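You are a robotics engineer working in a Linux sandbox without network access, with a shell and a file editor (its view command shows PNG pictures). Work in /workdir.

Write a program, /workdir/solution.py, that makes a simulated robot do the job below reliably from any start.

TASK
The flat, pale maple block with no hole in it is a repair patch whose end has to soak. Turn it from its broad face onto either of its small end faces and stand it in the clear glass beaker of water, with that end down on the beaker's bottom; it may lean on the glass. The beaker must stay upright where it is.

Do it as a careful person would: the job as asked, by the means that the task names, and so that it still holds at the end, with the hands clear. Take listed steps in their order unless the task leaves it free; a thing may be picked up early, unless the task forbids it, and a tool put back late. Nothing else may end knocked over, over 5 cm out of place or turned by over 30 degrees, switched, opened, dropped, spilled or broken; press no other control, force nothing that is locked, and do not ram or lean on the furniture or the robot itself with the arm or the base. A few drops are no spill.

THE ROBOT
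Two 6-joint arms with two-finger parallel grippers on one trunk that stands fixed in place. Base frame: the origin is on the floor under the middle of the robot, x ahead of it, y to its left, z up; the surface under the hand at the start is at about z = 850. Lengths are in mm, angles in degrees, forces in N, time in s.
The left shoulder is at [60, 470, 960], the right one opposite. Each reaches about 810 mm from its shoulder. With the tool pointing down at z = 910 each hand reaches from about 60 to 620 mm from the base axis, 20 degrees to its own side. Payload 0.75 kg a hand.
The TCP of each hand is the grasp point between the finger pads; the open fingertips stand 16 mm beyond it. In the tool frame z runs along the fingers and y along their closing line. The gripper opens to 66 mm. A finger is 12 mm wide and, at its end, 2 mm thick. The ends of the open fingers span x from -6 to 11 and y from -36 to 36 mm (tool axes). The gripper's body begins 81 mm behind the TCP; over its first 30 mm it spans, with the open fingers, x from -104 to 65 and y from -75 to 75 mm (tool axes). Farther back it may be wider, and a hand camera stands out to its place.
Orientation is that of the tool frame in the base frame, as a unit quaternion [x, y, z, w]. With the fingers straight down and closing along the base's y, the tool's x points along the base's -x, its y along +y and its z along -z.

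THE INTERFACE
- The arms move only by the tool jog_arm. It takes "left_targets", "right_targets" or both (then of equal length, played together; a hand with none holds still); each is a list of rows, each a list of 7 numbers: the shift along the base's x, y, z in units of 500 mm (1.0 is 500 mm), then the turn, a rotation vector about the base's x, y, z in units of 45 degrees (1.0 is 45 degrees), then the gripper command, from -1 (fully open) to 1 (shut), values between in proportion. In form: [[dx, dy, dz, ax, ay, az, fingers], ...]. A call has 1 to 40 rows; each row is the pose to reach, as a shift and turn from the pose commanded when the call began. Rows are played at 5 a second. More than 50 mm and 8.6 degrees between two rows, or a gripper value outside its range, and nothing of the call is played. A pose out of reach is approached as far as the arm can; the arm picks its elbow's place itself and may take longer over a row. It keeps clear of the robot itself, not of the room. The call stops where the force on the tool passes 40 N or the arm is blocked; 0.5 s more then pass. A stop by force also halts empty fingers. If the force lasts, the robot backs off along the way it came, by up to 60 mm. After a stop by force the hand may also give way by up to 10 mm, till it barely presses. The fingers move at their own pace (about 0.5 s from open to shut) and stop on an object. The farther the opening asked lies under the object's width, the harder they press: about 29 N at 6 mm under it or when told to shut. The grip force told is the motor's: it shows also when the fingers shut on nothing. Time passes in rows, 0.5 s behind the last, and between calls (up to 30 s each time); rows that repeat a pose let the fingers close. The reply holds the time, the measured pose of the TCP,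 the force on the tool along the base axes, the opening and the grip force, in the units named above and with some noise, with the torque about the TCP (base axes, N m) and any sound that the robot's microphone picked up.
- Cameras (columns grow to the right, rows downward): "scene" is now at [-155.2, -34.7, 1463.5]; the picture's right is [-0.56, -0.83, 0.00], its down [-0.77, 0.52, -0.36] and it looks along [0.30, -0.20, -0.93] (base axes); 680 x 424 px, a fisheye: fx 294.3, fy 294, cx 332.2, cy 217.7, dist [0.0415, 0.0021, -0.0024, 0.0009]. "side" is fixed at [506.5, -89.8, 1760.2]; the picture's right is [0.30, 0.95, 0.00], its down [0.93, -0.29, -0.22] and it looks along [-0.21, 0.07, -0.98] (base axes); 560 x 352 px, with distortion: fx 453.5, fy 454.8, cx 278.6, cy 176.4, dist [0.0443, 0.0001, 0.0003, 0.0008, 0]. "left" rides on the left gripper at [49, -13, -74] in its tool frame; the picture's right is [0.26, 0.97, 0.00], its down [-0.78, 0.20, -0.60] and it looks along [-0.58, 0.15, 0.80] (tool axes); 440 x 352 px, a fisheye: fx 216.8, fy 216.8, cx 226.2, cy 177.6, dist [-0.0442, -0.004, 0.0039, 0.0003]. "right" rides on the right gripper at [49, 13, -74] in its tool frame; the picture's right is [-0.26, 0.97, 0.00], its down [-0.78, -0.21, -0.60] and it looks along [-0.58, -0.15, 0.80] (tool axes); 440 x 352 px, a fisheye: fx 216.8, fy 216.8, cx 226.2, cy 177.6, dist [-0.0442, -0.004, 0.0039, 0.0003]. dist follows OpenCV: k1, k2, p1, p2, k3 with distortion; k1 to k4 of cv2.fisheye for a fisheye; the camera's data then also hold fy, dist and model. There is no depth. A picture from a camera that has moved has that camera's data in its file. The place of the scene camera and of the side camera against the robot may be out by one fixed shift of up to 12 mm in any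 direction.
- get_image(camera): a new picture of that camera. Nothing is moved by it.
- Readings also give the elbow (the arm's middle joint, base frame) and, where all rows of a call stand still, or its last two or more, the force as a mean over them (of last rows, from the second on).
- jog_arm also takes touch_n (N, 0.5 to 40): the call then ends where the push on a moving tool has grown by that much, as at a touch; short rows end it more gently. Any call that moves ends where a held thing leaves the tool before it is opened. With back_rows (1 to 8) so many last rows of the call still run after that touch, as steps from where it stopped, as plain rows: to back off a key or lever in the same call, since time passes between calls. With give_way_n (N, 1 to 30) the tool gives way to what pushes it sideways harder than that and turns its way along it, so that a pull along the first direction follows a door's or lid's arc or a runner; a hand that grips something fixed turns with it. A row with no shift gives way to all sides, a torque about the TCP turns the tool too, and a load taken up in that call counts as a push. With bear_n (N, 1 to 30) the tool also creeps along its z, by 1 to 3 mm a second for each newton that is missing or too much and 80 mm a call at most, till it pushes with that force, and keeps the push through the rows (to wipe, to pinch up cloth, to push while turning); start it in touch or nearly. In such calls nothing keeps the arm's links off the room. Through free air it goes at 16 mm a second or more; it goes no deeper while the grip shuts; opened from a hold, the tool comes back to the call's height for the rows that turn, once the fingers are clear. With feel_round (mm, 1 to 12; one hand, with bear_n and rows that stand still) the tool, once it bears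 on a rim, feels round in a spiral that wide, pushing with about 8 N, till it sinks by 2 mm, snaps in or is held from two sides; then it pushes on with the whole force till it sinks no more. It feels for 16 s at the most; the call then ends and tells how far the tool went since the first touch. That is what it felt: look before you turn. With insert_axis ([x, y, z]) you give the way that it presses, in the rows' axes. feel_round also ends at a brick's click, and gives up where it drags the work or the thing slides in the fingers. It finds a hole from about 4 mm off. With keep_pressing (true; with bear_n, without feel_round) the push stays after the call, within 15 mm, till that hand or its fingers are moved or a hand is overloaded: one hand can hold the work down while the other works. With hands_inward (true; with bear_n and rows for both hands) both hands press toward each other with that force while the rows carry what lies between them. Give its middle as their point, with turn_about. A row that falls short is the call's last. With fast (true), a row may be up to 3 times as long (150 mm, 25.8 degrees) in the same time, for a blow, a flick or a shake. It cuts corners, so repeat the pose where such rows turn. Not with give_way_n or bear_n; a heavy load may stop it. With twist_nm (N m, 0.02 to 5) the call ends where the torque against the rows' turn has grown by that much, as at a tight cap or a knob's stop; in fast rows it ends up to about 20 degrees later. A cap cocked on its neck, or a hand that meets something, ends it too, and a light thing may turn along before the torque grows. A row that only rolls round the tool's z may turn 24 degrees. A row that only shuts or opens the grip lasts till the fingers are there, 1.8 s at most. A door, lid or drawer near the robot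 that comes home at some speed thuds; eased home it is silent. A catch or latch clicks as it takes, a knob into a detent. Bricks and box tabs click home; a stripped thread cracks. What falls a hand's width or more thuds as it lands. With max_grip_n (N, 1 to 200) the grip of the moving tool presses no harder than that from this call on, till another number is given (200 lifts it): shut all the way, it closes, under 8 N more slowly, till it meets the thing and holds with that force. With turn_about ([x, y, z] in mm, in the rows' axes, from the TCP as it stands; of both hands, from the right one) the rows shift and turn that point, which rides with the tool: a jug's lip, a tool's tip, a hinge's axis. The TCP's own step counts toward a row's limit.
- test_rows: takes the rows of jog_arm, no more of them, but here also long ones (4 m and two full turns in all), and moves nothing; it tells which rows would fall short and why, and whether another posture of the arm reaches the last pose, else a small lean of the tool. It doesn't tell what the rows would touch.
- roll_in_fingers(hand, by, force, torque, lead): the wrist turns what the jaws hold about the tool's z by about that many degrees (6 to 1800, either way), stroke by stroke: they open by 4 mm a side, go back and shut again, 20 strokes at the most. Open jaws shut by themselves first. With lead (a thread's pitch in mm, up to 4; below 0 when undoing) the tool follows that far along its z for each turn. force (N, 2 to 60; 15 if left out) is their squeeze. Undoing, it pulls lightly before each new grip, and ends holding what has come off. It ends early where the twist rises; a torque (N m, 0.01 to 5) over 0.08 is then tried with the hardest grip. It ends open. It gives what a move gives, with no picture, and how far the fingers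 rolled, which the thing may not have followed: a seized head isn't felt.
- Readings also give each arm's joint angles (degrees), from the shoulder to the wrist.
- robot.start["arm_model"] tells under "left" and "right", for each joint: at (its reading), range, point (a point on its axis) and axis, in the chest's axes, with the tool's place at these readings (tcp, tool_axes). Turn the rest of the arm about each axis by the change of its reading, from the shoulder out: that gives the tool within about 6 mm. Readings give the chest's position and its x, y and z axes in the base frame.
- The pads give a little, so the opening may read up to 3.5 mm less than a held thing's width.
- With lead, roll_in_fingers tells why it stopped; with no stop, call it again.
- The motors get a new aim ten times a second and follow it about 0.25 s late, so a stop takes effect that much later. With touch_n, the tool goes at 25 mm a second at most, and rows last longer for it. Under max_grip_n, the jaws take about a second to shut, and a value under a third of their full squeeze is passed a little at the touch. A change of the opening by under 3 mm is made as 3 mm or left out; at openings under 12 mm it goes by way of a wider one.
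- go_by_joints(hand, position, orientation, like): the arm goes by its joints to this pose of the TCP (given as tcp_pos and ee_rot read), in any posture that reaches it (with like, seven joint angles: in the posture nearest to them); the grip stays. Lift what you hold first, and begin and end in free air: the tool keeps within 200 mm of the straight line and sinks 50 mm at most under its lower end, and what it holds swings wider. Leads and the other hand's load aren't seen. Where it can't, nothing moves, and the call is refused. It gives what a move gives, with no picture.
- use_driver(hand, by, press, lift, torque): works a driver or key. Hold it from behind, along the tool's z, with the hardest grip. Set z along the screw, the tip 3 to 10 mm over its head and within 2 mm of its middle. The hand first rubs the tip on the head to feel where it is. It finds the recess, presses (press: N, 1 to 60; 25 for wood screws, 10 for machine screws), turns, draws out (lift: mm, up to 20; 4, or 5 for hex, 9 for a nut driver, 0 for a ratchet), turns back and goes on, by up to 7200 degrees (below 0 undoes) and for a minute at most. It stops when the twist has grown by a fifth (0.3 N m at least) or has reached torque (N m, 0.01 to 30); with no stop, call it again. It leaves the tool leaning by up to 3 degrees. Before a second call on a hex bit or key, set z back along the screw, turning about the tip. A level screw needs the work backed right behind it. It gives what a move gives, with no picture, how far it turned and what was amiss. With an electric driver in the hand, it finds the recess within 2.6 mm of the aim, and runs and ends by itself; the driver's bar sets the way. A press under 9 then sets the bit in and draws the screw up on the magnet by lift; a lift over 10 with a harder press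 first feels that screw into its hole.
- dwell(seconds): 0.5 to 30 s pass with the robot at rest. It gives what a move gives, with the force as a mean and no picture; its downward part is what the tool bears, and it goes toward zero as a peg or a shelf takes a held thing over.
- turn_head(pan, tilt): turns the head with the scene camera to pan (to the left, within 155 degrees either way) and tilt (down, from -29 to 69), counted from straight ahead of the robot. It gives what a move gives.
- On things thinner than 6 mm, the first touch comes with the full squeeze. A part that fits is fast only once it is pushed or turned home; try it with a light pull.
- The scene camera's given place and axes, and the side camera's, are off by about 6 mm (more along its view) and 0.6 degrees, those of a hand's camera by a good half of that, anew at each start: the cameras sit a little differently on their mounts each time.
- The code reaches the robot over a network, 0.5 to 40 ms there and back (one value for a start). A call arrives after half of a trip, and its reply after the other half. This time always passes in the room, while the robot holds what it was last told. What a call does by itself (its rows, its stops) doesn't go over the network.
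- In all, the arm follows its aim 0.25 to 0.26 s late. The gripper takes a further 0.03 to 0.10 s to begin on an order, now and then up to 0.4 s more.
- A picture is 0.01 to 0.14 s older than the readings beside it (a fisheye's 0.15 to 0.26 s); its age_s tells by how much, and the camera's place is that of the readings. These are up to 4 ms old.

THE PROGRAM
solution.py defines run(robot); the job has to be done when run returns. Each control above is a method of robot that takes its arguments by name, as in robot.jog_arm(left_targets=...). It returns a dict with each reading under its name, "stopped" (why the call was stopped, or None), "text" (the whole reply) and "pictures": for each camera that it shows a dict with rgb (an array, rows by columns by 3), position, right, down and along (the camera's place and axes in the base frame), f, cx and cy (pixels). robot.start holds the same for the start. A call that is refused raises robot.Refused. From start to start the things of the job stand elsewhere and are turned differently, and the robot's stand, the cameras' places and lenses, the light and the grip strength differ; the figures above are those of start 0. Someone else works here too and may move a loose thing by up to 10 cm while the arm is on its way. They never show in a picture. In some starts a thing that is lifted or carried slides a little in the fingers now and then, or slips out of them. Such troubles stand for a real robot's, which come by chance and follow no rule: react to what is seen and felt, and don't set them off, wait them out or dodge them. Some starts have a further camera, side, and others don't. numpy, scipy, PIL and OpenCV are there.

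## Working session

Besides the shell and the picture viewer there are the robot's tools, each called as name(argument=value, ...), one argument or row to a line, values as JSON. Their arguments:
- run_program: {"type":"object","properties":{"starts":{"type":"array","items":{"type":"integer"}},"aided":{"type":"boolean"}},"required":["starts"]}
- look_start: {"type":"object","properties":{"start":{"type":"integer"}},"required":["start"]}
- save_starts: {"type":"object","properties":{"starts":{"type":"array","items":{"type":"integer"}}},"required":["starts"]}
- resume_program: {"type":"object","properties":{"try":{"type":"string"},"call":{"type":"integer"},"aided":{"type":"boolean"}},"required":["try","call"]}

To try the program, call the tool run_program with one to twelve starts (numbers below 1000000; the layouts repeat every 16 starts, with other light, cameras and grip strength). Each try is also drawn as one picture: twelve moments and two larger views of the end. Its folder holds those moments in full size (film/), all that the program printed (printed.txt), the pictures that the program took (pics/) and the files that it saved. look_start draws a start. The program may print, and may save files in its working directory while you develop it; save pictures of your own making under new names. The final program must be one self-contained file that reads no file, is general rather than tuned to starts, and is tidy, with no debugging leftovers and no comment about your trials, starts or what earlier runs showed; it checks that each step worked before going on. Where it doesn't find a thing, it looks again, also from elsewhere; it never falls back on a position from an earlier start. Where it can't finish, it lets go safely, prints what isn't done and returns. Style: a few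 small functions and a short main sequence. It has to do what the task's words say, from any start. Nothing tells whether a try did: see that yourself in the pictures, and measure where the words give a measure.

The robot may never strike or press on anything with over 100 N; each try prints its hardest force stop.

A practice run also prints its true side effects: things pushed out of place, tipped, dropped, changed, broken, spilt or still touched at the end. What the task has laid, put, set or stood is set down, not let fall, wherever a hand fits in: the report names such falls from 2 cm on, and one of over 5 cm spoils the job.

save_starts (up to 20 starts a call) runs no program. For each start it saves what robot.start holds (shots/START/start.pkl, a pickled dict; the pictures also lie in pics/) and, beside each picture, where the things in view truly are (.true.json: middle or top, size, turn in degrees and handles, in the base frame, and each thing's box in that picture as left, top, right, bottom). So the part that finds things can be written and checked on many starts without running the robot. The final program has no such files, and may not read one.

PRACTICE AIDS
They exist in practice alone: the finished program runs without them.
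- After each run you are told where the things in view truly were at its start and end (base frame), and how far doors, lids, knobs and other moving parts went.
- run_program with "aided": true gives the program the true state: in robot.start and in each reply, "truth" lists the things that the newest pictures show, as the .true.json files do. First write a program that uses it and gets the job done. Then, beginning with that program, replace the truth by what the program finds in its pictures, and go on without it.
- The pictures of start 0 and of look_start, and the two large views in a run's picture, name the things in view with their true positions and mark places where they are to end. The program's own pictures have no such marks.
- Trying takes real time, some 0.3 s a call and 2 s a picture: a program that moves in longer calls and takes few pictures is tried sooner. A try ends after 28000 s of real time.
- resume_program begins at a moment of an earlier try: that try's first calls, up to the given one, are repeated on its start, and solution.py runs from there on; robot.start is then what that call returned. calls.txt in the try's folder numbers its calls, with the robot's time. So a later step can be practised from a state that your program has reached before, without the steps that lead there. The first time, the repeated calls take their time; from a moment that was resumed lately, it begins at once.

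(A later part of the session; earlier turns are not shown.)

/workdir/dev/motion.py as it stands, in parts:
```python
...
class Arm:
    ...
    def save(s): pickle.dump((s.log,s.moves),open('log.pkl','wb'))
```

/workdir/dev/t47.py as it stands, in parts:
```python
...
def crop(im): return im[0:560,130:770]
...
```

View /workdir/runs/039_start2019/film.png

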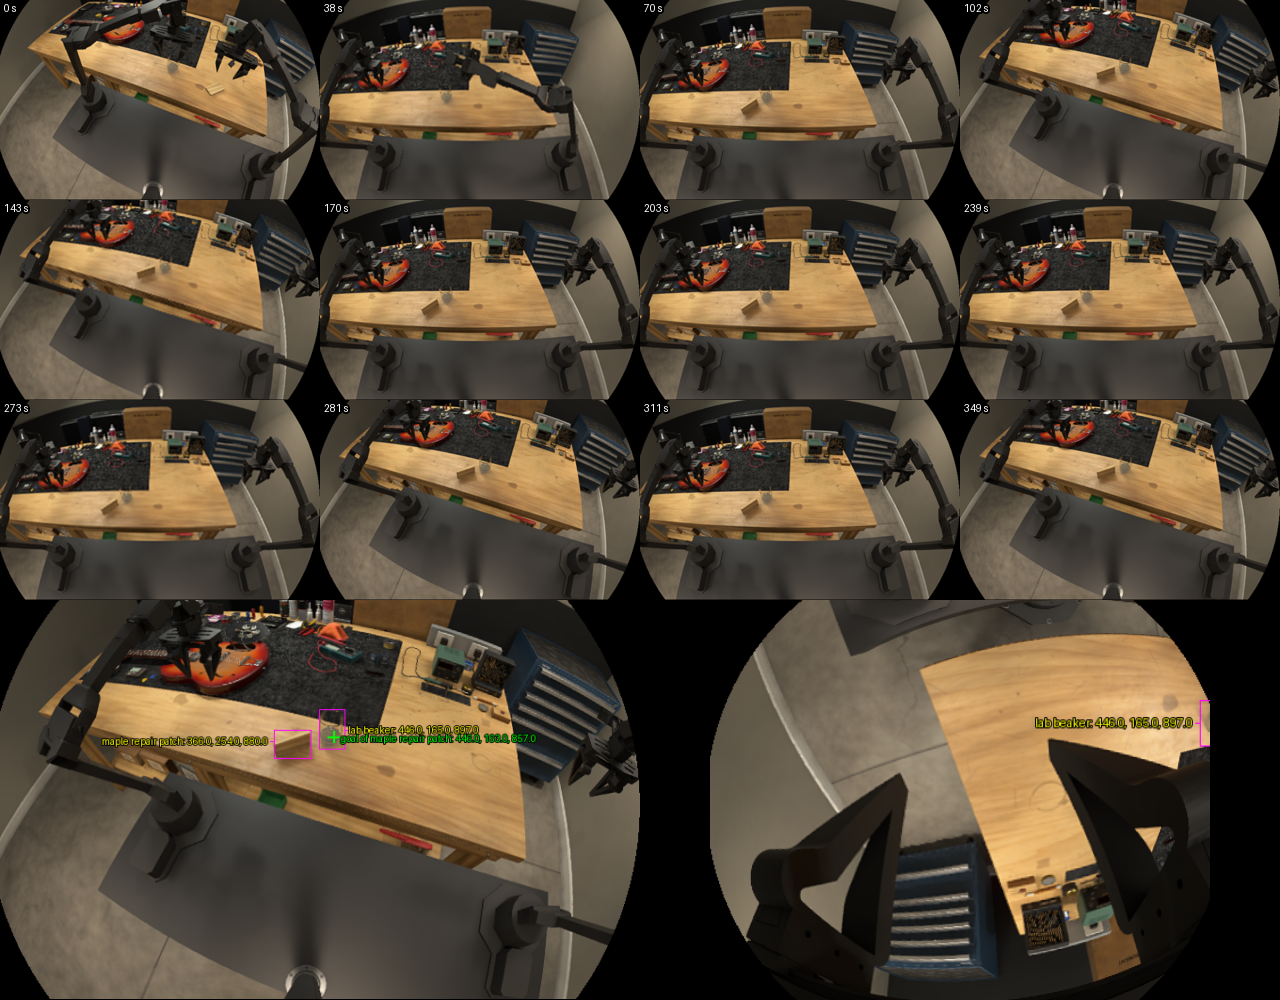

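```bash
cd /workdir; sed -n 1,420p solution.py
```

```text
"""Stand the maple patch on its end in the beaker of water.

The head's camera finds both things roughly; the right hand's camera guides the grasp and the way into the beaker.
Poses are 4 x 4 matrices in the base frame (mm). The block's frame has x along its length, away from the gripped
end, and z out of the face that the hand's camera sees. The beaker's frame stands in the middle of its foot.
"""
import cv2
import numpy as np
from numpy.linalg import inv, norm
from scipy.optimize import least_squares
from scipy.spatial.transform import Rotation

TABLE = 850.0
HALF = np.array([55.0, 30.0, 6.0])                  # half the block's size
RIM_R, RIM_Z, FLOOR_Z = 35.5, 94.0, 4.0             # the beaker
WATER_R, WATER_Z = 33.0, 24.0
WORKPLACE, WORKPLACE_SPAN = (430.0, -20.0), 300.0   # the part of the bench that is searched

UPPER_ARM, FOREARM, HAND, ELBOW_BEND = 305.9, 300.0, 200.0, 11.31
JOINT_RANGE = np.array([[-175, -104, 2, -175, -105, -175], [175, 70, 178, 175, 126, 175]])
SQUINT = 0.3                                        # sideways correction of what the hand's camera measures
OPEN, SHUT = -1.0, 1.0
ATTEMPTS = 10


class Trouble(Exception):
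    """A step did not work."""


def require(condition, trouble):
    if not condition:
        raise Trouble(trouble)


def best(rated):
    return max(rated, key=lambda pair: pair[0])


# ---------------------------------------------------------------- geometry

def pose(axes=np.eye(3), at=(0, 0, 0)):
    matrix = np.eye(4)
    matrix[:3, :3], matrix[:3, 3] = axes, at
    return matrix


def turn(axes, degrees):
    return Rotation.from_euler(axes, degrees, degrees=True).as_matrix()


def spin(vector):
    return Rotation.from_rotvec(vector, degrees=True).as_matrix()


def shift(x=0.0, y=0.0, z=0.0):
    return pose(at=(x, y, z))


def nudge(step):
    return pose(spin(step[3:]), step[:3])


def change(a, b):
    """Shift and rotation vector that lead from pose a to pose b."""
    return np.r_[b[:3, 3] - a[:3, 3], Rotation.from_matrix(b[:3, :3] @ a[:3, :3].T).as_rotvec(degrees=True)]


def place(frame, points):
    return np.asarray(points, float) @ frame[:3, :3].T + frame[:3, 3]


def azimuth(vector):
    return np.degrees(np.arctan2(vector[1], vector[0]))


# The tool in the block's frame. It leans, so that the gripper's body clears the bench when the block hangs.
LEANING = turn("y", 180 - 22)
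GRASP = pose(LEANING, [-41, 0, 0.5] - LEANING @ [-1.9, 0, 17.3])

LOOKOUT = pose(turn("ZY", [45, 180 - 20]), [320, -100, TABLE + 300])    # the tool, overlooking the workplace
HANGING = turn("y", 90) @ turn("x", 180)                                # the upright block's axes

# Points that outline the block and the gripper, each in its own frame.
CORNERS = HALF * [[x, y, z] for x in (-1, 1) for y in (-1, 1) for z in (-1, 1)]
GRIPPER = np.array([[x, y, z]
                    for z, back, front, wide in ((17, -2, 11, 36), (-15, -12, 18, 48), (-48, -24, 25, 62),
                                                 (-81, -104, 65, 75), (-130, -104, 65, 75))
                    for x in np.linspace(back, front, 7) for y in np.linspace(-wide, wide, 7)])


# ---------------------------------------------------------------- the arm

def directions(start, path):
    """For each point of a path and each joint: the way that the joint last moved, or else will first move."""
    ways, anchor = np.zeros((len(path), 6)), start
    for i, q in enumerate(path):
        moving = np.abs(q - anchor) > 0.06
        ways[i], anchor = np.where(moving, np.sign(q - anchor), ways[i - 1]), np.where(moving, q, anchor)
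    for i in reversed(range(len(path) - 1)):
        ways[i] = np.where(ways[i] == 0, ways[i + 1], ways[i])
    return cv2.blur(ways, (1, 3), borderType=cv2.BORDER_REPLICATE)      # a reversal takes three rows


class Arm:
    """One arm, moved along paths in its joints with their friction made up for."""

    def __init__(self, robot, side):
        self.robot, self.side, self.reply = robot, side, robot.start
        self.sense = 1 if side == "right" else -1
        self.shoulder = np.array([60.0, -470.0 * self.sense, 960.0])
        self.grip = OPEN
        self.strain = np.zeros(6)       # how far the command is ahead of joints that something holds back
        self.skew = np.eye(4)           # how the hand is truly turned against its readings
        self.mount = None               # the hand's camera in the tool frame
        self.held = None                # the block in the tool frame
        self.source = None              # the tool's pose where it took the block

    @property
    def tool(self):
        turned, at = self.reply[self.side + "_ee_rot"], self.reply[self.side + "_tcp_pos"]
        return pose(Rotation.from_quat(turned).as_matrix(), at) @ self.skew

    @property
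    def block(self):
        return self.tool @ self.held

    @property
    def width(self):
        return self.reply[self.side + "_width"]

    @property
    def holding(self):
        return self.grip == SHUT and abs(self.width - 2 * HALF[1]) < 4.5

    @property
    def joints(self):
        read = np.delete(self.reply[self.side + "_joint angles"], 2)
        exact = self.solve(self.tool, read)
        return exact if exact is not None and np.abs(exact - read).max() < 0.6 else read

    def forward(self, q):
        swivel = turn("z", self.sense * q[0])
        upper, fore = swivel @ turn("y", q[1] + ELBOW_BEND), swivel @ turn("y", q[1] + q[2])
        hand = fore @ turn("ZYZ", q[3:] * [self.sense, 1, self.sense])
        tcp = self.shoulder + UPPER_ARM * upper[:, 2] + FOREARM * fore[:, 2] + HAND * hand[:, 2]
        return pose(hand, tcp) @ self.skew

    def wrist(self, tool):
        return place(tool @ self.skew.T, [0, 0, -HAND]) - self.shoulder

    def solve(self, tool, like=None):
        """Joint angles for a tool pose, or None where it is out of reach."""
        wrist = self.wrist(tool)
        span = norm(wrist)
        if not 100 < span < UPPER_ARM + FOREARM:
            return None
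        spread = (UPPER_ARM ** 2 - FOREARM ** 2) / span
        pitch, above, below = np.degrees(np.arccos(
            [wrist[2] / span, (span + spread) / (2 * UPPER_ARM), (span - spread) / (2 * FOREARM)]))
        bend = turn("ZY", [azimuth(wrist), pitch + below]).T @ (tool @ self.skew.T)[:3, :3]
        hand = Rotation.from_matrix(bend).as_euler("ZYZ", degrees=True) * [self.sense, 1, self.sense]
        arm = [self.sense * azimuth(wrist), pitch - above - ELBOW_BEND, above + below + ELBOW_BEND]
        both = np.r_[arm, hand], np.r_[arm, (hand * [1, -1, 1] + [0, 180, 0]) % 360 - 180]
        return both[0] if like is None else min(both, key=lambda q: np.abs(q - like).sum())

    def posture(self, tool, like=None):
        q = self.solve(tool, like)
        require(q is not None, "a pose is out of reach")
        return q

    def ease(self, *tools):
        """Degrees that these poses leave to a joint's end, a straight elbow or a straight wrist."""
        postures = [self.solve(tool) for tool in tools]
        if any(q is None for q in postures):
            return -np.inf
        return min(min(*(q - JOINT_RANGE[0]), *(JOINT_RANGE[1] - q), q[2] - 20, q[4] - 8) for q in postures)

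    def within_reach(self, tool):
        """The pose, drawn level toward the shoulder as far as the arm needs it."""
        wrist = self.wrist(tool)
        beyond = max(0, 1 - np.sqrt(585 ** 2 - wrist[2] ** 2) / norm(wrist[:2]))
        return shift(*(-beyond * wrist[:2])) @ tool

    def dead_band(self, q):
        """Degrees by which the command has to lead each joint before it moves."""
        return np.array([0.12, 0.45 + 0.0016 * norm(self.wrist(self.forward(q))[:2]), 0.45, 0.12, 0.25, 0.15])

    def jog(self, changes):
        rows = [[*(c[:3] / 500).tolist(), *(c[3:] / 45).tolist(), self.grip] for c in changes]
        try:
            self.reply = self.robot.jog_arm(**{self.side + "_targets": rows})
        except self.robot.Refused as refusal:
            raise Trouble(f"a move was refused ({refusal})") from refusal

    def follow(self, curve):
        """Go along curve(t), joint angles for t from 0 to 1, and end with the joints relaxed."""
        poses = [self.forward(curve(t)) for t in np.linspace(0, 1, 21)]
        steps = np.array([change(a, b) for a, b in zip(poses, poses[1:])])
        count = int(20 * max(norm(steps[:, :3], axis=1).max() / 20, norm(steps[:, 3:], axis=1).max() / 3.5)) + 3
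        if count > 36:
            self.follow(lambda t: curve(t / 2))
            lag = self.joints - curve(0.5)
            self.follow(lambda t: curve(0.5 + t / 2) + (1 - t) * lag)
            return
        start, path = self.joints, [curve(t) for t in (1 - np.cos(np.linspace(0, np.pi, count + 1)[1:])) / 2]
        ways = directions(start, path)
        aims = [q + way * self.dead_band(q) for q, way in zip([start, *path], [0.8 * ways[0], *ways])]
        commanded = self.forward(start + self.strain)
        self.jog([change(commanded, self.forward(q)) for q in aims + aims[-1:] * 2 + path[-1:]])
        self.strain = np.zeros(6)
        require(not self.reply["stopped"], self.reply["stopped"])

    def line(self, goal):
        start, like = self.tool, self.joints
        way = change(start, goal)
        self.follow(lambda t: self.posture(pose(spin(t * way[3:]) @ start[:3, :3], start[:3, 3] + t * way[:3]), like))

    def swing(self, goal):
        """Go by the joints, in an arc that keeps the hand and its load above the beaker."""
        self.skew = np.eye(4)
        start, end = self.joints, self.posture(goal)
        load = np.r_[GRIPPER, place(self.held, CORNERS)] if self.holding else GRIPPER

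        def arc(rise):
            return lambda t: start + t * (end - start) - [0, rise * np.sin(np.pi * t), 0, 0, 0, 0]

        def lowest(curve, samples):
            return min(place(self.forward(curve(t)), load)[:, 2].min() for t in np.linspace(0, 1, samples))

        floor = min(TABLE + RIM_Z + 45, lowest(arc(0), 2) - 5)
        self.follow(arc(next((rise for rise in range(0, 30, 2) if lowest(arc(rise), 25) > floor), 30)))

    def rise(self, height):
        """Go straight up until the TCP is so high above the bench."""
        if self.tool[2, 3] < TABLE + height - 10:
            self.line(self.within_reach(shift(z=TABLE + height - self.tool[2, 3]) @ self.tool))

    def park(self):
        self.rise(200)
        self.swing(pose(turn("y", 180), [280, -430 * self.sense, TABLE + 300]))

    def inch(self, miss, may_land):
        """Make miss(tool) small with as few joints as will do, since each adds its own error."""
        start, now = self.joints, miss(self.tool)
        slopes = np.column_stack([miss(self.forward(start + step)) - now for step in np.eye(6)])
        steps = [np.linalg.pinv(slopes * used) @ -now for used in np.ndindex(2, 2, 1, 1, 1, 2) if any(used)]
        step = min(steps, key=lambda s: norm(miss(self.forward(start + s))) + sum(0.5 * (abs(s) > 1e-6) + 0.1 * abs(s)))
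        self.follow(lambda t: start + t * step)
        if may_land:        # what the load lands on keeps the joints short of their command
            self.strain = start + step - self.joints

    def press(self, force, slide=np.eye(4)):
        """Aim below the hand's place, which the soft joints turn into about this push (N), slide, and ease off."""
        depth = force * (norm(self.tool[:2, 3] - self.shoulder[:2]) / 385) ** 2
        down = np.outer(np.interp(range(32), [0, 12, 24, 30], [0, depth, depth, 0]), [0, 0, -1, 0, 0, 0])
        self.jog(down + np.outer(np.interp(range(32), [12, 22], [0, 1]), change(np.eye(4), slide)))

    def fingers(self, grip):
        self.grip = grip
        self.jog(np.zeros((5, 6)))

    def level(self, thing):
        """A thing on the bench is level, so its seeming tilt is the hand's: correct the hand; give the thing's pose."""
        tool, tilt = self.tool, np.degrees(np.cross(thing[:3, 2], [0, 0, 1]))
        self.skew = self.skew @ pose(spin(tilt @ tool[:3, :3]))
        return self.tool @ inv(tool) @ thing

    def look(self):
        view = View(self.robot.get_image(camera=self.side)["pictures"][self.side])
        if self.mount is not None:
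            view.frame = self.tool @ self.mount
        return view


# ---------------------------------------------------------------- pictures

class View:
    """A fisheye picture with its camera's pose and the colour channels that the searches use."""

    def __init__(self, picture):
        self.picture = picture
        axes = np.column_stack([picture["right"], picture["down"], picture["along"]])
        self.frame = pose(Rotation.from_matrix(axes).as_matrix(), picture["position"])
        self.rgb = picture["rgb"].astype(np.float32)
        red, self.green, blue = np.moveaxis(np.log(cv2.GaussianBlur(self.rgb, (0, 0), 0.7) + 8), -1, 0)
        bench = (red - blue > 0.3) & (red > 4.35)
        bench_red, bench_warm = (np.median(c[bench]) if bench.any() else 0 for c in (red, red - blue))
        self.warm = np.where(red > 5.55, bench_warm, red - blue)    # low in water; glare counts as bench
        self.pale = 1.2 * self.green - red                          # higher on maple than on the bench
        self.grain = blue - self.green                              # striped on maple, even in glare
        self.lit = np.float32((red > bench_red - 1.1) & (self.green < red + 0.1))
        self.wood = cv2.erode(np.float32((red > bench_red - 0.75) & (self.warm > 0.12)), np.ones((3, 3)))

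    def pixels(self, points):
        lens, p = self.picture, place(inv(self.frame), points)
        off_axis = norm(p[..., :2], axis=-1) + 1e-9
        angle = np.arctan2(off_axis, p[..., 2])
        scale = angle * np.polyval([*lens["dist"][3::-1], 1], angle ** 2) / off_axis
        return p[..., :2] * scale[..., None] * [lens["f"], lens["fy"]] + [lens["cx"], lens["cy"]]


def sample(channel, pixels):
    flat = pixels.astype(np.float32).reshape(-1, pixels.shape[-2], 2)
    return cv2.remap(channel, flat, None, cv2.INTER_LINEAR).reshape(pixels.shape[:-1] + channel.shape[2:])


# ---------------------------------------------------------------- coarse searches, in maps of the bench from above

CELL = 2.0


def map_points(centre, span, height):
    ticks = np.arange(-span, span + 1, CELL)
    x, y = np.meshgrid(centre[0] + ticks, centre[1] + ticks)
    return np.stack([x, y, np.full_like(x, TABLE + height)], -1)


def beside(values, offset):
    """The map's values at this offset (mm) from each cell."""
    return np.roll(values, -np.round(np.asarray(offset)[::-1] / CELL).astype(int), (0, 1))


def best_cell(score, border):
    inner = score[border:-border, border:-border]
    row, column = np.add(np.unravel_index(inner.argmax(), inner.shape), border)
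    return float(score[row, column]), row, column


def outlined(pale, wood):
    """How well a rectangle of the block's size round each cell is paler than the wood beyond it."""
    sides = []
    for out in np.array([[1, 0], [-1, 0], [0, 1], [0, -1]]):
        step = np.clip((beside(pale, -3 * out) - beside(pale, 3 * out)) / 0.06, -1, 1)
        edge = 0.15 + beside(wood, -5 * out) * (0.45 + beside(wood, 3 * out) * (step - 0.6))
        edge = cv2.dilate(cv2.blur(edge, (1, 25) if out[0] else (49, 1)), np.ones((1, 3) if out[0] else (3, 1)))
        sides.append(beside(edge, out * HALF[:2]))
    return (2 * np.mean(sides, 0) + np.min(sides, 0)) / 3


def striped(grain, wood):
    """How well that rectangle is filled with lengthwise stripes."""
    def ripple(values, x, y):
        return np.clip(np.abs(2 * values - beside(values, [x, y]) - beside(values, [-x, -y])) / 0.04, 0, 1)

    across, along = ripple(cv2.blur(grain, (15, 1)), 0, 8), ripple(cv2.blur(grain, (1, 5)), 8, 0)
    return cv2.blur(wood * (across - along), (47, 23))


def search_block(view, centre, span):
    """Score and pose of the place that looks most like the lying block."""
    points = map_points(centre, span + 60, 2 * HALF[2])
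    pixels, size, found = view.pixels(points), len(points), []
    maps, middle = [sample(c, pixels) for c in (view.pale, view.grain, view.wood)], (size - 1) / 2
    for angle in range(0, 180, 5):
        warp = cv2.getRotationMatrix2D((middle, middle), angle, 1)
        pale, grain, wood = (cv2.warpAffine(m, warp, (size, size)) for m in maps)
        score, row, column = best_cell(0.6 * (outlined(pale, wood) + striped(grain, wood)), 30)
        frame = pose(turn("z", angle), [centre[0], centre[1], TABLE + HALF[2]])
        found.append((score, frame @ shift((column - middle) * CELL, (row - middle) * CELL)))
    return best(found)


def search_beaker(view, centre, span):
    """Score and pose of the best grey disc with a thin ring above it."""
    points = map_points(centre, span + 40, 0)
    low, high = view.pixels(points + [0, 0, 29.5]), view.pixels(points + [0, 0, RIM_Z])
    warm, lit, green = sample(view.warm, low), sample(view.lit, low), sample(view.green, high)
    water, rim, slack = [], [], np.ones((3, 3))
    for angle in np.radians(np.arange(0, 360, 15)):
        out = np.array([np.cos(angle), np.sin(angle)])
        step = np.clip((beside(warm, 36 * out) - beside(warm, 26 * out)) / 0.15, -1, 1)
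        water.append(0.3 + beside(lit, 36 * out) * (step - 0.3))
        inner, outer = (beside(green, r * out) - beside(green, 34.2 * out) for r in (29.2, 39.2))
        line = np.maximum(np.minimum(inner, outer), 0.5 * np.minimum(-inner, -outer))
        rim.append(cv2.dilate(np.clip(line / 0.1, 0, 1), slack))
    water, rim = np.clip(np.mean(water, 0), 0, 1), cv2.dilate(np.mean(rim, 0), slack)
    score, row, column = best_cell(water * np.sqrt(rim) * cv2.blur(lit, (21, 21)) ** 2, 20)
    return score, pose(at=points[row, column])


# ---------------------------------------------------------------- fine fits of a thing's edges
# A model is a set of strokes: a few points along an edge, and the same points moved outward.
# A cue rates the places across each stroke for how much they look like that edge.

def strokes(a, b, count, outward):
    along = np.linspace(a, b, count * 8).reshape(count, 8, 3)
    return np.stack([along, along + outward], 1)


def ring(radius, height, count):
    angle = np.linspace(-np.pi, np.pi, 3 * count, endpoint=False).reshape(count, 3, 1)
    out = np.concatenate([np.cos(angle), np.sin(angle), 0 * angle], -1)
    return np.stack([radius * out, (radius + 1) * out], 1) + [0, 0, height]


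def block_edges(ends, first, last, count):
    """The edges across these ends of the block, and those along it from first to last."""
    long, wide, thick = HALF
    across = [strokes([x * long, 3 - wide, z * thick], [x * long, wide - 3, z * thick], 4, [x, 0, z]) for x, z in ends]
    along = [strokes([first - long, y, thick], [last - long, y, thick], count, [0, y / wide, 0]) for y in (-wide, wide)]
    return np.concatenate(across + along)


def finger_edges(width):
    edges = []
    for side in (1, -1):
        front, back = np.array([[x, side * (width / 2 + 0.5), 17.3] for x in (8.1, -1.9)])
        inner, outer = np.array([[-0.35, 0.09 * side, -1], [0.21, 0.42 * side, -1]])
        corner = front + [0, 1.6 * side, 0]
        edges += [strokes(front - [2, 0, 0], back + [2, 0, 0], 2, [0, 0, 1]),
                  strokes(back + 2 * inner, back + 26 * inner, 4, [-1, 0, 0]),
                  strokes(corner + 2 * outer, corner + 20 * outer, 4, [1, 0, 0])]
    return np.concatenate(edges)


END_SIDES = np.concatenate([strokes(HALF * [-1, y, -0.8], HALF * [-1, y, 0.8], 2, [0, y, 0]) for y in (-1, 1)])
FACE_EDGES = block_edges([(-1, 1), (1, 1)], 3, 107, 6)
HELD_EDGES = block_edges([(-1, 1), (-1, -1), (1, 1)], 18, 107, 6)
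LYING_EDGES = np.r_[HELD_EDGES, block_edges([], 2, 18, 2), END_SIDES]
END_EDGES = np.r_[block_edges([(-1, 1), (-1, -1)], 2, 18, 2), END_SIDES]
```

```bash
cd /workdir; sed -n 420,810p solution.py
```

```text
END_EDGES = np.r_[block_edges([(-1, 1), (-1, -1)], 2, 18, 2), END_SIDES]
RIM_EDGES, WATER_EDGES = ring(RIM_R, RIM_Z, 48), ring(WATER_R, WATER_Z, 24)


def rising(channel, across, gap=2):
    profile = sample(channel, across).mean(1)
    return np.roll(profile, -gap, 1) - np.roll(profile, gap, 1)


def darker_inside(view, across):
    return np.tanh(rising(view.rgb, across)[..., 1] / 50)


def black_inside(view, across):
    return rising(view.rgb, across)[..., 0] / 200


def greyer_inside(view, across):
    return np.tanh(rising(view.warm, across) / 0.1)


def paler_inside(view, across):
    wood = sample(view.wood, across).mean(1)
    edge = 0.25 * rising(view.pale, across, 6) - rising(view.pale, across)
    return np.tanh(edge / 0.03) * np.roll(wood, 4, 1) * (1 + np.roll(wood, -4, 1)) / 2 + edge


def any_edge(view, across):
    return np.tanh(np.hypot(norm(rising(view.rgb, across), axis=-1) / 45, rising(view.pale, across) / 0.04))


def snap(view, frame, model, cue, reach):
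    """For each stroke: the nearest good edge within reach (pixels), its normal and its strength."""
    pixels, outside = np.moveaxis(view.pixels(place(frame, model)), 1, 0)
    normal = np.gradient(pixels, axis=1)[..., ::-1] * [1, -1]
    normal *= np.sign(np.sum(normal * (outside - pixels), (1, 2), keepdims=True))
    normal /= norm(normal, axis=-1, keepdims=True) + 1e-9
    offsets = np.arange(-reach - 5, reach + 5.01, 0.5)
    rating = cue(view, pixels[:, :, None] + normal[:, :, None] * offsets[:, None])
    offsets, before, here, after = offsets[10:-10], rating[:, 9:-11], rating[:, 10:-10], rating[:, 11:-9]
    peaks = np.where((here >= before) & (here > after), np.clip(here, 0, None), 0)
    chosen = np.arange(len(model)), np.argmax(peaks * np.exp(-0.5 * (offsets / reach) ** 2), 1)
    between = np.clip(0.25 * (before - after)[chosen] / ((before - 2 * here + after)[chosen] - 1e-9), -0.25, 0.25)
    return pixels + normal * (offsets[chosen[1]] + between)[:, None, None], normal, np.minimum(peaks[chosen], 1)


def fit(view, guess, doubt, parts, start=(0, 0, 0, 0, 0, 0), reaches=(8, 5, 3, 2)):
    """Quality (0 to 1) and pose of the fit of (model, cue) parts; doubt is the guess's, in mm and degrees."""
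    def misses(step):
        return np.sum((view.pixels(place(guess @ nudge(step), points)) - edges) * normal, -1).mean(1)

    def residuals(step, scale):
        miss = misses(step) / scale
        return np.r_[weight * np.sign(miss) * scale * np.sqrt(np.log1p(miss ** 2)) / 0.3, step / doubt]

    points, found = np.concatenate([model[:, 0] for model, _ in parts]), np.array(start, float)
    for reach in reaches:
        snapped = [snap(view, guess @ nudge(found), model, cue, reach) for model, cue in parts]
        edges, normal, weight = map(np.concatenate, zip(*snapped))
        found = least_squares(residuals, found, x_scale=doubt, max_nfev=12, args=[max(reach / 4, 0.5)]).x
    return float(np.mean(weight * np.exp(-misses(found) ** 2))), guess @ nudge(found)


def fit_widely(view, guess, doubt, parts, starts):
    return best(fit(view, guess, doubt, parts, start, (12, 6, 3, 2)) for start in starts)


def fit_fingers(view, tool, width):
    starts = [(x, y, 0, 0, 0, 0) for x in (-3, 3) for y in (-4, 4)]
    return fit_widely(view, tool, [3, 3, 3, 0.25, 0.25, 0.25], [(finger_edges(width), black_inside)], starts)


def fit_lying(view, guess, doubt):
    """Fit the block on the bench, with and without the help of its paleness, which glare wipes out."""
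    rough = fit(view, guess, doubt, [(FACE_EDGES, paler_inside)], reaches=(14, 8, 4, 2))[1]
    parts = [(LYING_EDGES, any_edge)]
    return best([fit(view, rough, doubt, parts, reaches=(3, 2)), fit(view, guess, doubt, parts)])


def fit_held(view, guess):
    """Fit the block in the fingers, where it may have slid and tipped a little."""
    slides = [(x, 0, z - 0.8 * tip, 0, tip, 0) for x in (-4, 4) for z in (-3, 3) for tip in (-8, 0, 8)]
    return fit_widely(view, guess, [6, 1.5, 6, 1, 8, 1], [(HELD_EDGES, any_edge)], [np.zeros(6)] + slides)


def fit_standing(view, guess):
    """Fit the upper end of the block as it stands in the beaker."""
    starts = [(x, 0, z, 0, 0, 0) for x in (-4, 0, 4) for z in (-4, 0, 4)]
    return fit_widely(view, guess, [6, 2, 4, 2, 2, 2], [(END_EDGES, any_edge)], starts)


def behind_block(view, block, points):
    eye = place(inv(block), view.frame[:3, 3])
    rays = place(inv(block), points) - eye
    near, far = np.sort([(-HALF - 1.5 - eye) / rays, (HALF + 1.5 - eye) / rays], 0)
    return near.max(-1) < np.minimum(far.min(-1), 1)


def fit_beaker(view, guess, block, doubt=(4, 4, 4, 0.1, 0.1, 0.1)):
    """Fit the rim, and the water's edge where it shows through the mouth."""
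    eye, shore = place(inv(guess), view.frame[:3, 3]), WATER_EDGES[:, 0, 1]
    at_rim = shore + (eye - shore) * (RIM_Z - WATER_Z) / (eye[2] - WATER_Z)
    parts = (RIM_EDGES, darker_inside), (WATER_EDGES[norm(at_rim[:, :2], axis=1) < RIM_R - 4.5], greyer_inside)
    parts = [(model[~behind_block(view, block, place(guess, model[:, 0, 1]))], cue) for model, cue in parts]
    parts = [(model, cue) for model, cue in parts if len(model)]
    return fit(view, guess, doubt, parts) if parts else (0.0, guess)


# ---------------------------------------------------------------- finding and taking the block

def overviews(arm):
    """Pictures of the workplace: by the head's camera, again with the arm aside, then by the hand's."""
    for pan, tilt in (0, 50), (-20, 60), (20, 60):
        arm.robot.turn_head(pan=pan, tilt=tilt)
        yield View(arm.robot.get_image(camera="scene")["pictures"]["scene"])
        arm.park()
    arm.swing(LOOKOUT)
    yield arm.look()


def survey(arm, name, search, sure):
    """Rough pose of a thing, from the first picture that is sure of it, or else from those that agree."""
    found = []
    for view in overviews(arm):
        score, frame = search(view, WORKPLACE, WORKPLACE_SPAN)
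        if score > sure:
            return frame
        found.append((score, frame))
    score, frame = best((sum(s for s, other in found if norm((other - one)[:2, 3]) < 30), one) for _, one in found)
    require(score > sure, f"the {name} is not in sight")
    return frame


def scope(arm, tool, beaker):
    """The lesser of the arm's ease in coming down to this pose and the gripper's distance from the beaker there."""
    hull = place(inv(beaker) @ tool, GRIPPER)
    room = np.maximum(norm(hull[:, :2], axis=1) - RIM_R, hull[:, 2] - RIM_Z).min()
    return min(arm.ease(tool, shift(z=60) @ tool), room)


def choose_end(arm, block, beaker):
    """The block's pose counted from the end that the arm takes with most scope and least swivel."""
    def merit(end):
        return min(scope(arm, end @ GRASP, beaker), 25) - norm(change(arm.tool, end @ GRASP)[3:]) / 30

    return max(block, block @ pose(turn("z", 180)), key=merit)


def grasp_scope(arm, block, beaker):
    return scope(arm, choose_end(arm, block, beaker) @ GRASP, beaker)


def drag(arm, block, beaker):
    """Slide the block under the shut fingers, away from the beaker, to where it can be taken; gives that place."""
    away = azimuth(block[:3, 3] - beaker[:3, 3])
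    slides = [pose(at=turn("z", away + angle) @ [100, 0, 0]) for angle in range(-90, 91, 30)]
    slide = max(slides, key=lambda slide: grasp_scope(arm, slide @ block, beaker))
    touches = [pose(turn("ZY", [heading, 180 - lean]), [*block[:2, 3], TABLE + 2 * HALF[2]]) @ shift(z=-17)
               for heading in range(0, 121, 10) for lean in (20, 35)]
    merit, touch = best((min(scope(arm, tool, beaker), scope(arm, slide @ tool, beaker)), tool) for tool in touches)
    require(merit > 5, "the block is out of reach")
    arm.swing(arm.within_reach(shift(z=140) @ touch))
    arm.fingers(SHUT)
    arm.line(touch)
    arm.press(8, slide)
    arm.rise(150)
    arm.fingers(OPEN)
    return slide @ block


def calibrate(arm):
    """Find how the hand's camera sits, from the open fingers in its picture."""
    view = arm.look()
    quality, tool = fit_fingers(view, arm.tool, arm.width)
    require(quality > 0.2, "the fingers are not seen")
    arm.mount = inv(tool) @ view.frame


def hover(arm, block, beaker):
    """Come over the block and find it with the hand's camera; drag it clear if it cannot be taken where it lies."""
    for _ in range(4):
        expected = choose_end(arm, block, beaker)
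        arm.swing(arm.within_reach(expected @ shift(x=-25, z=130) @ GRASP))
        calibrate(arm)
        view = arm.look()
        guess = search_block(view, expected[:3, 3], 140)[1]
        guess = guess @ pose(turn("z", 180 * (guess[:3, 0] @ expected[:3, 0] < 0)))
        quality, block = fit_lying(view, guess, [10, 10, 15, 3, 3, 4])
        require(quality > 0.64 and block[2, 2] > 0.97, "the block is not where it was seen")
        off, block = change(expected, block), arm.level(block)
        if norm(off[:2]) < 45 and abs(off[5]) < 25 and scope(arm, block @ GRASP, beaker) > 10:
            return block
        if grasp_scope(arm, block, beaker) <= 10:
            block = drag(arm, block, beaker)
    raise Trouble("the block does not lie where it can be taken")


def descend(arm, block):
    """Lower the open fingers round the block's end, looking at every step."""
    heights = [60, 30, 14, 0]
    for _ in range(12):
        goal = shift(z=heights[0]) @ GRASP
        arm.line(block @ goal)
        quality, block = fit_lying(arm.look(), block, [4, 4, 4, 1, 1, 1.5])
        require(quality > 0.5, "the block has moved")
        off = change(goal, inv(block) @ arm.tool)[:3]
        if heights[0] == 0 and off[2] > 5:      # a finger has landed on the block
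            heights.insert(0, 14)
        elif heights[0] > 14 or np.all(np.abs(off) < ([4, 1.8, 4] if heights[0] else [2.5, 3, 1.5])):
            heights.pop(0)
        if not heights:
            return
    raise Trouble("the fingers do not come round the block")


def grip(arm):
    arm.fingers(SHUT)
    require(arm.holding, "the fingers missed the block")
    arm.held, arm.source = inv(GRASP), arm.tool


def check_hold(arm, view):
    """Measure anew how the block sits in the fingers."""
    require(arm.holding, "the block slipped out")
    quality, block = fit_held(view, arm.block)
    require(quality > 0.5, "the block has shifted in the fingers")
    arm.held = inv(arm.tool) @ block


# ---------------------------------------------------------------- standing it in the beaker

def upright(beaker, height, swung=0):
    """The block's pose on the beaker's axis, its lower end so high."""
    return beaker @ pose(turn("y", -swung) @ HANGING, [0, 0, height + 2 * HALF[0]]) @ shift(HALF[0])


def hanging(arm, beaker, height):
    return upright(beaker, height) @ inv(arm.held)


def peeking(arm, beaker):
    """The tool pose that holds the block above the beaker, its end swung out of the camera's way."""
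    return upright(beaker, RIM_Z + 45, swung=16) @ inv(arm.held)


def lower_end(block, beaker):
    """Where the block's lower end is: ahead of the beaker's axis, aside of it, and how high."""
    return place(inv(beaker) @ block, [HALF[0], 0, 0]) + [0, SQUINT, 0]


def face_arm(arm, beaker):
    """The beaker's frame turned to the heading from which the arm serves it with most ease."""
    def rate(frame):
        poses = peeking(arm, frame), hanging(arm, frame, RIM_Z + 25), hanging(arm, frame, 0)
        return min(arm.ease(*poses), 30) + (180 - norm(change(arm.tool, poses[1])[3:])) / 30, frame

    straight = azimuth(beaker[:3, 3] - arm.shoulder) - azimuth(beaker[:3, 0])
    merit, frame = best(rate(beaker @ pose(turn("z", straight + angle))) for angle in range(-50, 51, 5))
    require(merit > 0, "the beaker is out of reach")
    return frame


def carry(arm, beaker):
    """Turn the block upright and bring it over the beaker; gives the beaker's pose as seen from there."""
    arm.rise(170)
    for _ in range(3):
        beaker = face_arm(arm, beaker)
        arm.swing(peeking(arm, beaker))
        view = arm.look()
        check_hold(arm, view)
        guess = search_beaker(view, beaker[:3, 3], 140)[1] @ pose(beaker[:3, :3])
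        quality, found = fit_beaker(view, guess, arm.block, [10, 10, 15, 3, 3, 0.1])
        require(quality > 0.4, "the beaker is not where it was seen")
        moved, beaker = norm((found - beaker)[:2, 3]), arm.level(found)
        if moved < 50:
            return beaker
    raise Trouble("the beaker does not stand still")


def watch(arm, beaker):
    """Measure the hold and the beaker anew."""
    view = arm.look()
    check_hold(arm, view)
    quality, beaker = fit_beaker(view, beaker, arm.block)
    require(quality > 0.3, "the beaker has moved")
    return beaker


def trim(arm, beaker):
    """One small move: up off the rim, over to the middle of the mouth, or, once it is there, down into it."""
    ahead, aside, height = lower_end(arm.block, beaker)
    overhang = np.hypot(abs(ahead) + HALF[2], abs(aside) + HALF[1]) - norm(HALF[1:])
    goal = RIM_Z + 10 if height < RIM_Z + 4.5 else height if overhang > 1.3 else RIM_Z - 13
    arm.inch(lambda tool: (lower_end(tool @ arm.held, beaker) - [0, 0, goal]) * [0.35, 1, 0.2], may_land=goal < RIM_Z)


def enter(arm, beaker):
    """Line the block's end up with the mouth and put it in; come anew from above where trimming does not help."""
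    for step in range(48):
        if step % 12 == 0 or abs(lower_end(arm.block, beaker)[0]) > 4.5:
            arm.line(hanging(arm, beaker, RIM_Z + 25))
            beaker = watch(arm, beaker)
            arm.line(hanging(arm, beaker, RIM_Z + 9))
        else:
            trim(arm, beaker)
        beaker = watch(arm, beaker)
        if lower_end(arm.block, beaker)[2] < RIM_Z - 4:
            return beaker
    raise Trouble("the block does not go into the beaker")


def gap_below(arm, beaker):
    """How far the block that stands in the beaker is above its bottom; infinite if it is not seen there."""
    view, guesses = arm.look(), [beaker @ shift(x, y) for x in (-6, 0, 6) for y in (-6, 0, 6)]
    beaker_seen, beaker = best(fit_beaker(view, guess, upright(guess, FLOOR_Z)) for guess in guesses)
    block_seen, block = fit_standing(view, upright(beaker, FLOOR_Z + 2))
    top = place(inv(beaker) @ block, [-HALF[0], 0, 0])[2]
    return top - 2 * HALF[0] - FLOOR_Z if beaker_seen > 0.25 and block_seen > 0.55 else np.inf


def seat(arm, beaker):
    """Let the block down and press it onto the beaker's bottom, where it fits snugly."""
    for height in 55, 25, FLOOR_Z + 1:
        arm.line(hanging(arm, beaker, height))
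        quality, seen = fit_beaker(arm.look(), beaker, arm.block)
        beaker = seen if quality > 0.3 else beaker
    for force in 15, 22:
        arm.press(force)
        if gap_below(arm, beaker) < 2:
            break
    return beaker


def let_go(arm, beaker):
    arm.fingers(OPEN)
    arm.line(arm.within_reach(shift(z=45) @ arm.tool))
    require(gap_below(arm, beaker) < 4.7, "the block is not seen on the beaker's bottom")


# ---------------------------------------------------------------- the job

def put_in(arm):
    """One attempt at the whole job, from wherever the things now are."""
    beaker = survey(arm, "beaker", search_beaker, sure=0.4)
    block = survey(arm, "block", search_block, sure=0.7)
    descend(arm, hover(arm, block, beaker))
    grip(arm)
    beaker = carry(arm, beaker)
    try:
        beaker = seat(arm, enter(arm, beaker))
    except Trouble:
        if arm.holding:     # if not, the block may have slipped down into the beaker
            raise
    let_go(arm, beaker)


def withdraw(arm):
    """Take the hand aside, after laying a block that is still in it back where it was taken."""
    if arm.holding:
        arm.rise(230)
        arm.swing(arm.within_reach(shift(z=150) @ arm.source))
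        arm.line(shift(z=20) @ arm.source)
        arm.line(arm.source)
    arm.fingers(OPEN)
    arm.park()


def works(step, *arguments):
    try:
        step(*arguments)
        return True
    except Trouble as trouble:
        print(f"Trouble: {trouble}.")
        return False


def run(robot):
    arm = Arm(robot, "right")
    works(Arm(robot, "left").park)
    for _ in range(ATTEMPTS):
        done = works(put_in, arm)
        clear = works(withdraw, arm) or works(withdraw, arm)
        if done or not clear:
            break
    print("The block stands in the beaker." if done else "Not done: the block is not seen standing in the beaker.")
```

```bash
cd /workdir; ls runs | wc -l; ls runs | tr '\n' ' '; echo; echo; for d in runs/*; do if grep -q -i -E "left the tool|slipped" $d/printed.txt 2>/dev/null; then echo "== $d"; grep -i -E "left the tool|slipped|Not done|stands in" $d/printed.txt | cut -c1-160; fi; done
```

```text
204
002_start4 003_start1 004_start1 004_start2 004_start3 005_start1 005_start2 005_start3 006_start3 006_start4 007_start1 007_start10 007_start7 008_start1 008_start3 008_start4 009_start0 009_start10 009_start11 009_start12 009_start13 009_start2 009_start3 009_start5 009_start6 009_start7 009_start8 009_start9 013_start8 014_start6 015_start14 015_start15 015_start16 015_start17 015_start18 015_start19 015_start20 015_start21 015_start22 015_start23 015_start24 015_start28 016_start17 016_start19 016_start24 016_start25 016_start26 016_start27 016_start29 016_start30 016_start31 016_start32 016_start33 016_start34 017_start26 018_start26 019_start26 020_start17 020_start33 020_start35 020_start36 020_start37 020_start38 020_start39 020_start40 020_start41 020_start42 020_start43 020_start44 025_start111 025_start113 025_start123 025_start130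 025_start144 025_start147 025_start153 025_start40 025_start54 025_start57 025_start65 025_start85 026_start48 026_start51 026_start52 026_start54 026_start60 026_start63 027_start160 027_start161 027_start162 027_start163 027_start164 027_start165 027_start166 027_start167 027_start168 027_start169 027_start170 027_start171 028_start165 028_start166 028_start172 028_start173 028_start174 028_start175 028_start176 028_start177 028_start178 028_start179 028_start180 028_start182 029_start166 030_start183 030_start184 030_start185 030_start186 030_start187 030_start188 030_start189 030_start190 030_start191 030_start192 030_start193 030_start194 031_start195 031_start196 031_start197 031_start198 031_start199 031_start200 031_start201 031_start202 031_start203 031_start204 031_start205 031_start214 032_start160 032_start165 032_start173 032_start178 032_start179 032_start184 032_start188 032_start191 032_start193 032_start198 033_start166 034_start206 034_start207 034_start208 034_start209 034_start210 034_start211 034_start212 034_start213 034_start215 034_start216 034_start220 034_start230 035_start160 035_start163 035_start166 035_start167 035_start172 035_start175 035_start210 035_start40 036_start166 037_start210 037_start217 037_start218 037_start219 037_start221 037_start222 037_start223 037_start224 037_start225 037_start226 037_start227 037_start246 038_start1008 038_start1009 038_start1010 038_start1011 038_start1012 038_start1013 038_start1014 038_start1015 038_start1016 038_start1017 038_start1018 038_start1019 039_start2012 039_start2013 039_start2014 039_start2015 039_start2016 039_start2019 039_start2020 039_start2022 039_start2023 039_start2024 039_start2028 039_start2038 

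== runs/009_start7
<run_path>.Trouble: the arm was stopped (stopped in row 6 (right hand): the held thing left the tool; the commanded pose is now the measured one)
== runs/016_start24
the arm was stopped (stopped in row 7 (right hand): the held thing left the tool; the commanded pose is now the measured one) 52.2 [340.4 -59.6 980.5]
the arm was stopped (stopped in row 8 (right hand): the held thing left the tool; the commanded pose is now the measured one) 86.1 [334.2 -69.4 893.2]
The block stands in the beaker.
== runs/016_start26
the arm was stopped (stopped in row 8 (right hand): the held thing left the tool; the commanded pose is now the measured one) 29.1 [ 371.9 -157.   896.6]
the arm was stopped (stopped in row 8 (right hand): the held thing left the tool; the commanded pose is now the measured one) 65.0 [ 369.3 -159.6  895.7]
The block stands in the beaker.
== runs/017_start26
4 [368.9, -157.7, 900.4] 0.0 18.7 stopped in row 4 (right hand): the held thing left the tool; the commanded pose is now the measured one
== runs/025_start111
the arm was stopped (stopped in row 8 (right hand): the held thing left the tool; the commanded pose is now the measured one) 28.0 [ 255.  -155.7  892. ]
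the arm was stopped (stopped in row 7 (right hand): the held thing left the tool; the commanded pose is now the measured one) 89.3 [ 329.3 -176.4  985.4]
The block stands in the beaker.
== runs/025_start123
the arm was stopped (stopped in row 8 (right hand): the held thing left the tool; the commanded pose is now the measured one) 51.8 [ 231.  -224.4  897.7]
The block stands in the beaker.
== runs/025_start40
the arm was stopped (stopped in row 6 (right hand): the held thing left the tool; the commanded pose is now the measured one) 28.5 [ 348.1 -143.3  953.3]
The block stands in the beaker.
== runs/026_start52
Trouble: stopped in row 9 (right hand): the held thing left the tool; the commanded pose is now the measured one.
Trouble: stopped in row 20 (right hand): the held thing left the tool; the commanded pose is now the measured one.
Not done: the block is not in the beaker.
== runs/026_start54
Trouble: stopped in row 8 (right hand): the held thing left the tool; the commanded pose is now the measured one.
Trouble: stopped in row 7 (right hand): the held thing left the tool; the commanded pose is now the measured one.
Not done: the block is not in the beaker.
== runs/026_start63
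Trouble: stopped in row 10 (right hand): the held thing left the tool; the commanded pose is now the measured one.
The block stands in the beaker.
== runs/027_start162
Trouble: stopped in row 7 (right hand): the held thing left the tool; the commanded pose is now the measured one.
The block stands in the beaker.
== runs/027_start165
Trouble: stopped in row 7 (right hand): the held thing left the tool; the commanded pose is now the measured one.
The block stands in the beaker.
== runs/027_start167
Trouble: stopped in row 12 (right hand): the held thing left the tool; the commanded pose is now the measured one.
The block stands in the beaker.
== runs/028_start176
Trouble: stopped in row 7 (right hand): the held thing left the tool; the commanded pose is now the measured one.
The block stands in the beaker.
== runs/028_start180
Trouble: stopped in row 8 (right hand): the held thing left the tool; the commanded pose is now the measured one.
The block stands in the beaker.
== runs/030_start186
Trouble: stopped in row 9 (right hand): the held thing left the tool; the commanded pose is now the measured one.
The block stands in the beaker.
== runs/030_start189
Trouble: stopped in row 9 (right hand): the held thing left the tool; the commanded pose is now the measured one.
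The block stands in the beaker.
== runs/031_start196
Trouble: stopped in row 8 (right hand): the held thing left the tool; the commanded pose is now the measured one.
The block stands in the beaker.
== runs/031_start203
Trouble: stopped in row 10 (right hand): the held thing left the tool; the commanded pose is now the measured one.
The block stands in the beaker.
== runs/031_start204
Trouble: stopped in row 12 (right hand): the held thing left the tool; the commanded pose is now the measured one.
Not done: the block is not seen standing in the beaker.
== runs/032_start165
Trouble: stopped in row 9 (right hand): the held thing left the tool; the commanded pose is now the measured one.
The block stands in the beaker.
== runs/032_start184
Trouble: stopped in row 9 (right hand): the held thing left the tool; the commanded pose is now the measured one.
The block stands in the beaker.
== runs/032_start191
Trouble: stopped in row 7 (right hand): the held thing left the tool; the commanded pose is now the measured one.
The block stands in the beaker.
== runs/034_start209
Trouble: stopped in row 6 (right hand): the held thing left the tool; the commanded pose is now the measured one.
Trouble: stopped in row 9 (right hand): the held thing left the tool; the commanded pose is now the measured one.
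The block stands in the beaker.
== runs/034_start213
Trouble: stopped in row 9 (right hand): the held thing left the tool; the commanded pose is now the measured one.
Trouble: stopped in row 8 (right hand): the held thing left the tool; the commanded pose is now the measured one.
The block stands in the beaker.
== runs/037_start210
Trouble: stopped in row 11 (right hand): the held thing left the tool; the commanded pose is now the measured one.
Trouble: stopped in row 8 (right hand): the held thing left the tool; the commanded pose is now the measured one.
The block stands in the beaker.
== runs/037_start217
Trouble: stopped in row 10 (right hand): the held thing left the tool; the commanded pose is now the measured one.
The block stands in the beaker.
== runs/038_start1018
Trouble: stopped in row 7 (right hand): the held thing left the tool; the commanded pose is now the measured one.
The block stands in the beaker.
== runs/038_start1019
Trouble: stopped in row 8 (right hand): the held thing left the tool; the commanded pose is now the measured one.
The block stands in the beaker.
== runs/039_start2013
Trouble: stopped in row 9 (right hand): the held thing left the tool; the commanded pose is now the measured one.
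The block stands in the beaker.
== runs/039_start2019
Trouble: stopped in row 24 (right hand): the held thing left the tool; the commanded pose is now the measured one.
Not done: the block is not seen standing in the beaker.
```

```bash
cd /workdir; ls dev; cat dev/build.sh; ls runs/039_start2019/pics | head -80; cat runs/039_start2019/pics/$(ls runs/039_start2019/pics | grep json | sed -n 8p) | head -50
```

```text
bad.pkl
base.py
build.sh
chroma.py
dbg.py
devlog.py
devlog_v1.py
e1.py
e2.py
e3.py
e4.py
e5.py
e6.py
feas.py
fing.pkl
fol.pkl
gb.pkl
hook1.py
hook2.py
hook3.py
hov.pkl
lay.pkl
lib.py
main.py
main_final.py
main_v1.py
main_v2.py
main_v3.py
main_v4.py
main_v5.py
main_v6.py
main_v7.py
main_v8.py
main_v9.py
motion.py
res45.pkl
t1.py
t10.py
t11.py
t12.py
t13.py
t14.py
t15.py
t16.py
t17.py
t18.py
t19.py
t2.py
t20.py
t21.py
t22.py
t23.py
t24.py
t25.py
t26.py
t27.py
t28.py
t29.py
t3.py
t30.py
t31.py
t32.py
t33.py
t34.py
t35.py
t36.py
t37.py
t38.py
t39.py
t3b.py
t4.py
t40.py
t41.py
t42.py
t43.py
t44.py
t45.py
t46.py
t47.py
t48.py
t49.py
t5.py
t50.py
t51.py
t52.py
t53.py
t54.py
t55.py
t56.py
t57.py
t58.py
t59.py
t6.py
t60.py
t61.py
t62.py
t63.py
t64.py
t65.py
t66.py
t67.py
t68.py
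t69.py
t7.py
t8.py
t9.py
vis.py
vis2.py
cd /workdir/dev && cat main.py devlog.py > ../solution.py && python3 -m py_compile ../solution.py && echo built
000_left.json
000_left.png
000_right.json
000_right.png
000_scene.json
000_scene.png
000_side.json
000_side.png
004_scene.json
004_scene.png
006_scene.json
006_scene.png
009_right.json
009_right.png
010_right.json
010_right.png
012_right.json
012_right.png
015_right.json
015_right.png
017_right.json
017_right.png
019_right.json
019_right.png
037_scene.json
037_scene.png
039_scene.json
039_scene.png
042_scene.json
042_scene.png
045_scene.json
045_scene.png
049_right.json
049_right.png
054_scene.json
054_scene.png
056_scene.json
056_scene.png
059_scene.json
059_scene.png
062_scene.json
062_scene.png
066_right.json
066_right.png
071_scene.json
071_scene.png
073_scene.json
073_scene.png
076_scene.json
076_scene.png
079_scene.json
079_scene.png
083_right.json
083_right.png
088_scene.json
088_scene.png
090_scene.json
090_scene.png
093_scene.json
093_scene.png
096_scene.json
096_scene.png
100_right.json
100_right.png
105_scene.json
105_scene.png
107_scene.json
107_scene.png
110_scene.json
110_scene.png
113_scene.json
113_scene.png
116_right.json
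116_right.png
119_right.json
119_right.png
120_right.json
120_right.png
126_scene.json
126_scene.png
{"position": [313.3, 14.1, 1042.8], "right": [0.8464, 0.5262, 0.0817], "down": [0.2108, -0.4719, 0.8561], "along": [0.489, -0.7073, -0.5104], "f": 216.8, "cx": 226.2, "cy": 177.6, "fy": 216.8, "dist": [-0.0442, -0.004, 0.0039, 0.0003], "model": "fisheye", "age_s": 0.188}
```

```bash
cd /workdir; for s in 026_start52 026_start54 031_start204; do echo == $s; cut -c1-170 runs/$s/printed.txt | head -30; done; python3 - <<'E'
from PIL import Image
ims=[Image.open(f'/workdir/runs/{s}/film.png').convert('RGB') for s in ('026_start52','026_start54','031_start204')]
W,H=ims[0].size
out=Image.new('RGB',(W,1200))
for i,im in enumerate(ims): out.paste(im.crop((0,H-400,W,H)),(0,400*i))
out.save('/workdir/v/ends_slips.png')
E
```

```text
== 026_start52
Trouble: the beaker is not where it was seen.
Trouble: the beaker is not where it was seen.
Trouble: forced.
Trouble: stopped in row 9 (right hand): the held thing left the tool; the commanded pose is now the measured one.
Trouble: forced.
Trouble: forced.
Trouble: stopped in row 20 (right hand): the held thing left the tool; the commanded pose is now the measured one.
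Trouble: the block is not where it was seen.
Trouble: the block is not where it was seen.
Trouble: the block is not where it was seen.
Not done: the block is not in the beaker.
== 026_start54
Trouble: stopped in row 8 (right hand): the held thing left the tool; the commanded pose is now the measured one.
Trouble: the beaker is not where it was seen.
Trouble: stopped in row 7 (right hand): the held thing left the tool; the commanded pose is now the measured one.
Trouble: the block is not where it was seen.
Trouble: the block is not where it was seen.
Trouble: the block is not where it was seen.
Trouble: the block is not where it was seen.
Trouble: the block is not where it was seen.
Trouble: the block is not where it was seen.
Trouble: the block is not where it was seen.
Not done: the block is not in the beaker.
== 031_start204
Trouble: stopped in row 12 (right hand): the held thing left the tool; the commanded pose is now the measured one.
Trouble: the block is out of reach.
Trouble: the block is not where it was seen.
Trouble: the block is not where it was seen.
Trouble: the block is not where it was seen.
Trouble: the block is not where it was seen.
Trouble: the block is not where it was seen.
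Trouble: the block is not where it was seen.
Trouble: the block is not where it was seen.
Trouble: the block is not where it was seen.
Not done: the block is not seen standing in the beaker.
```

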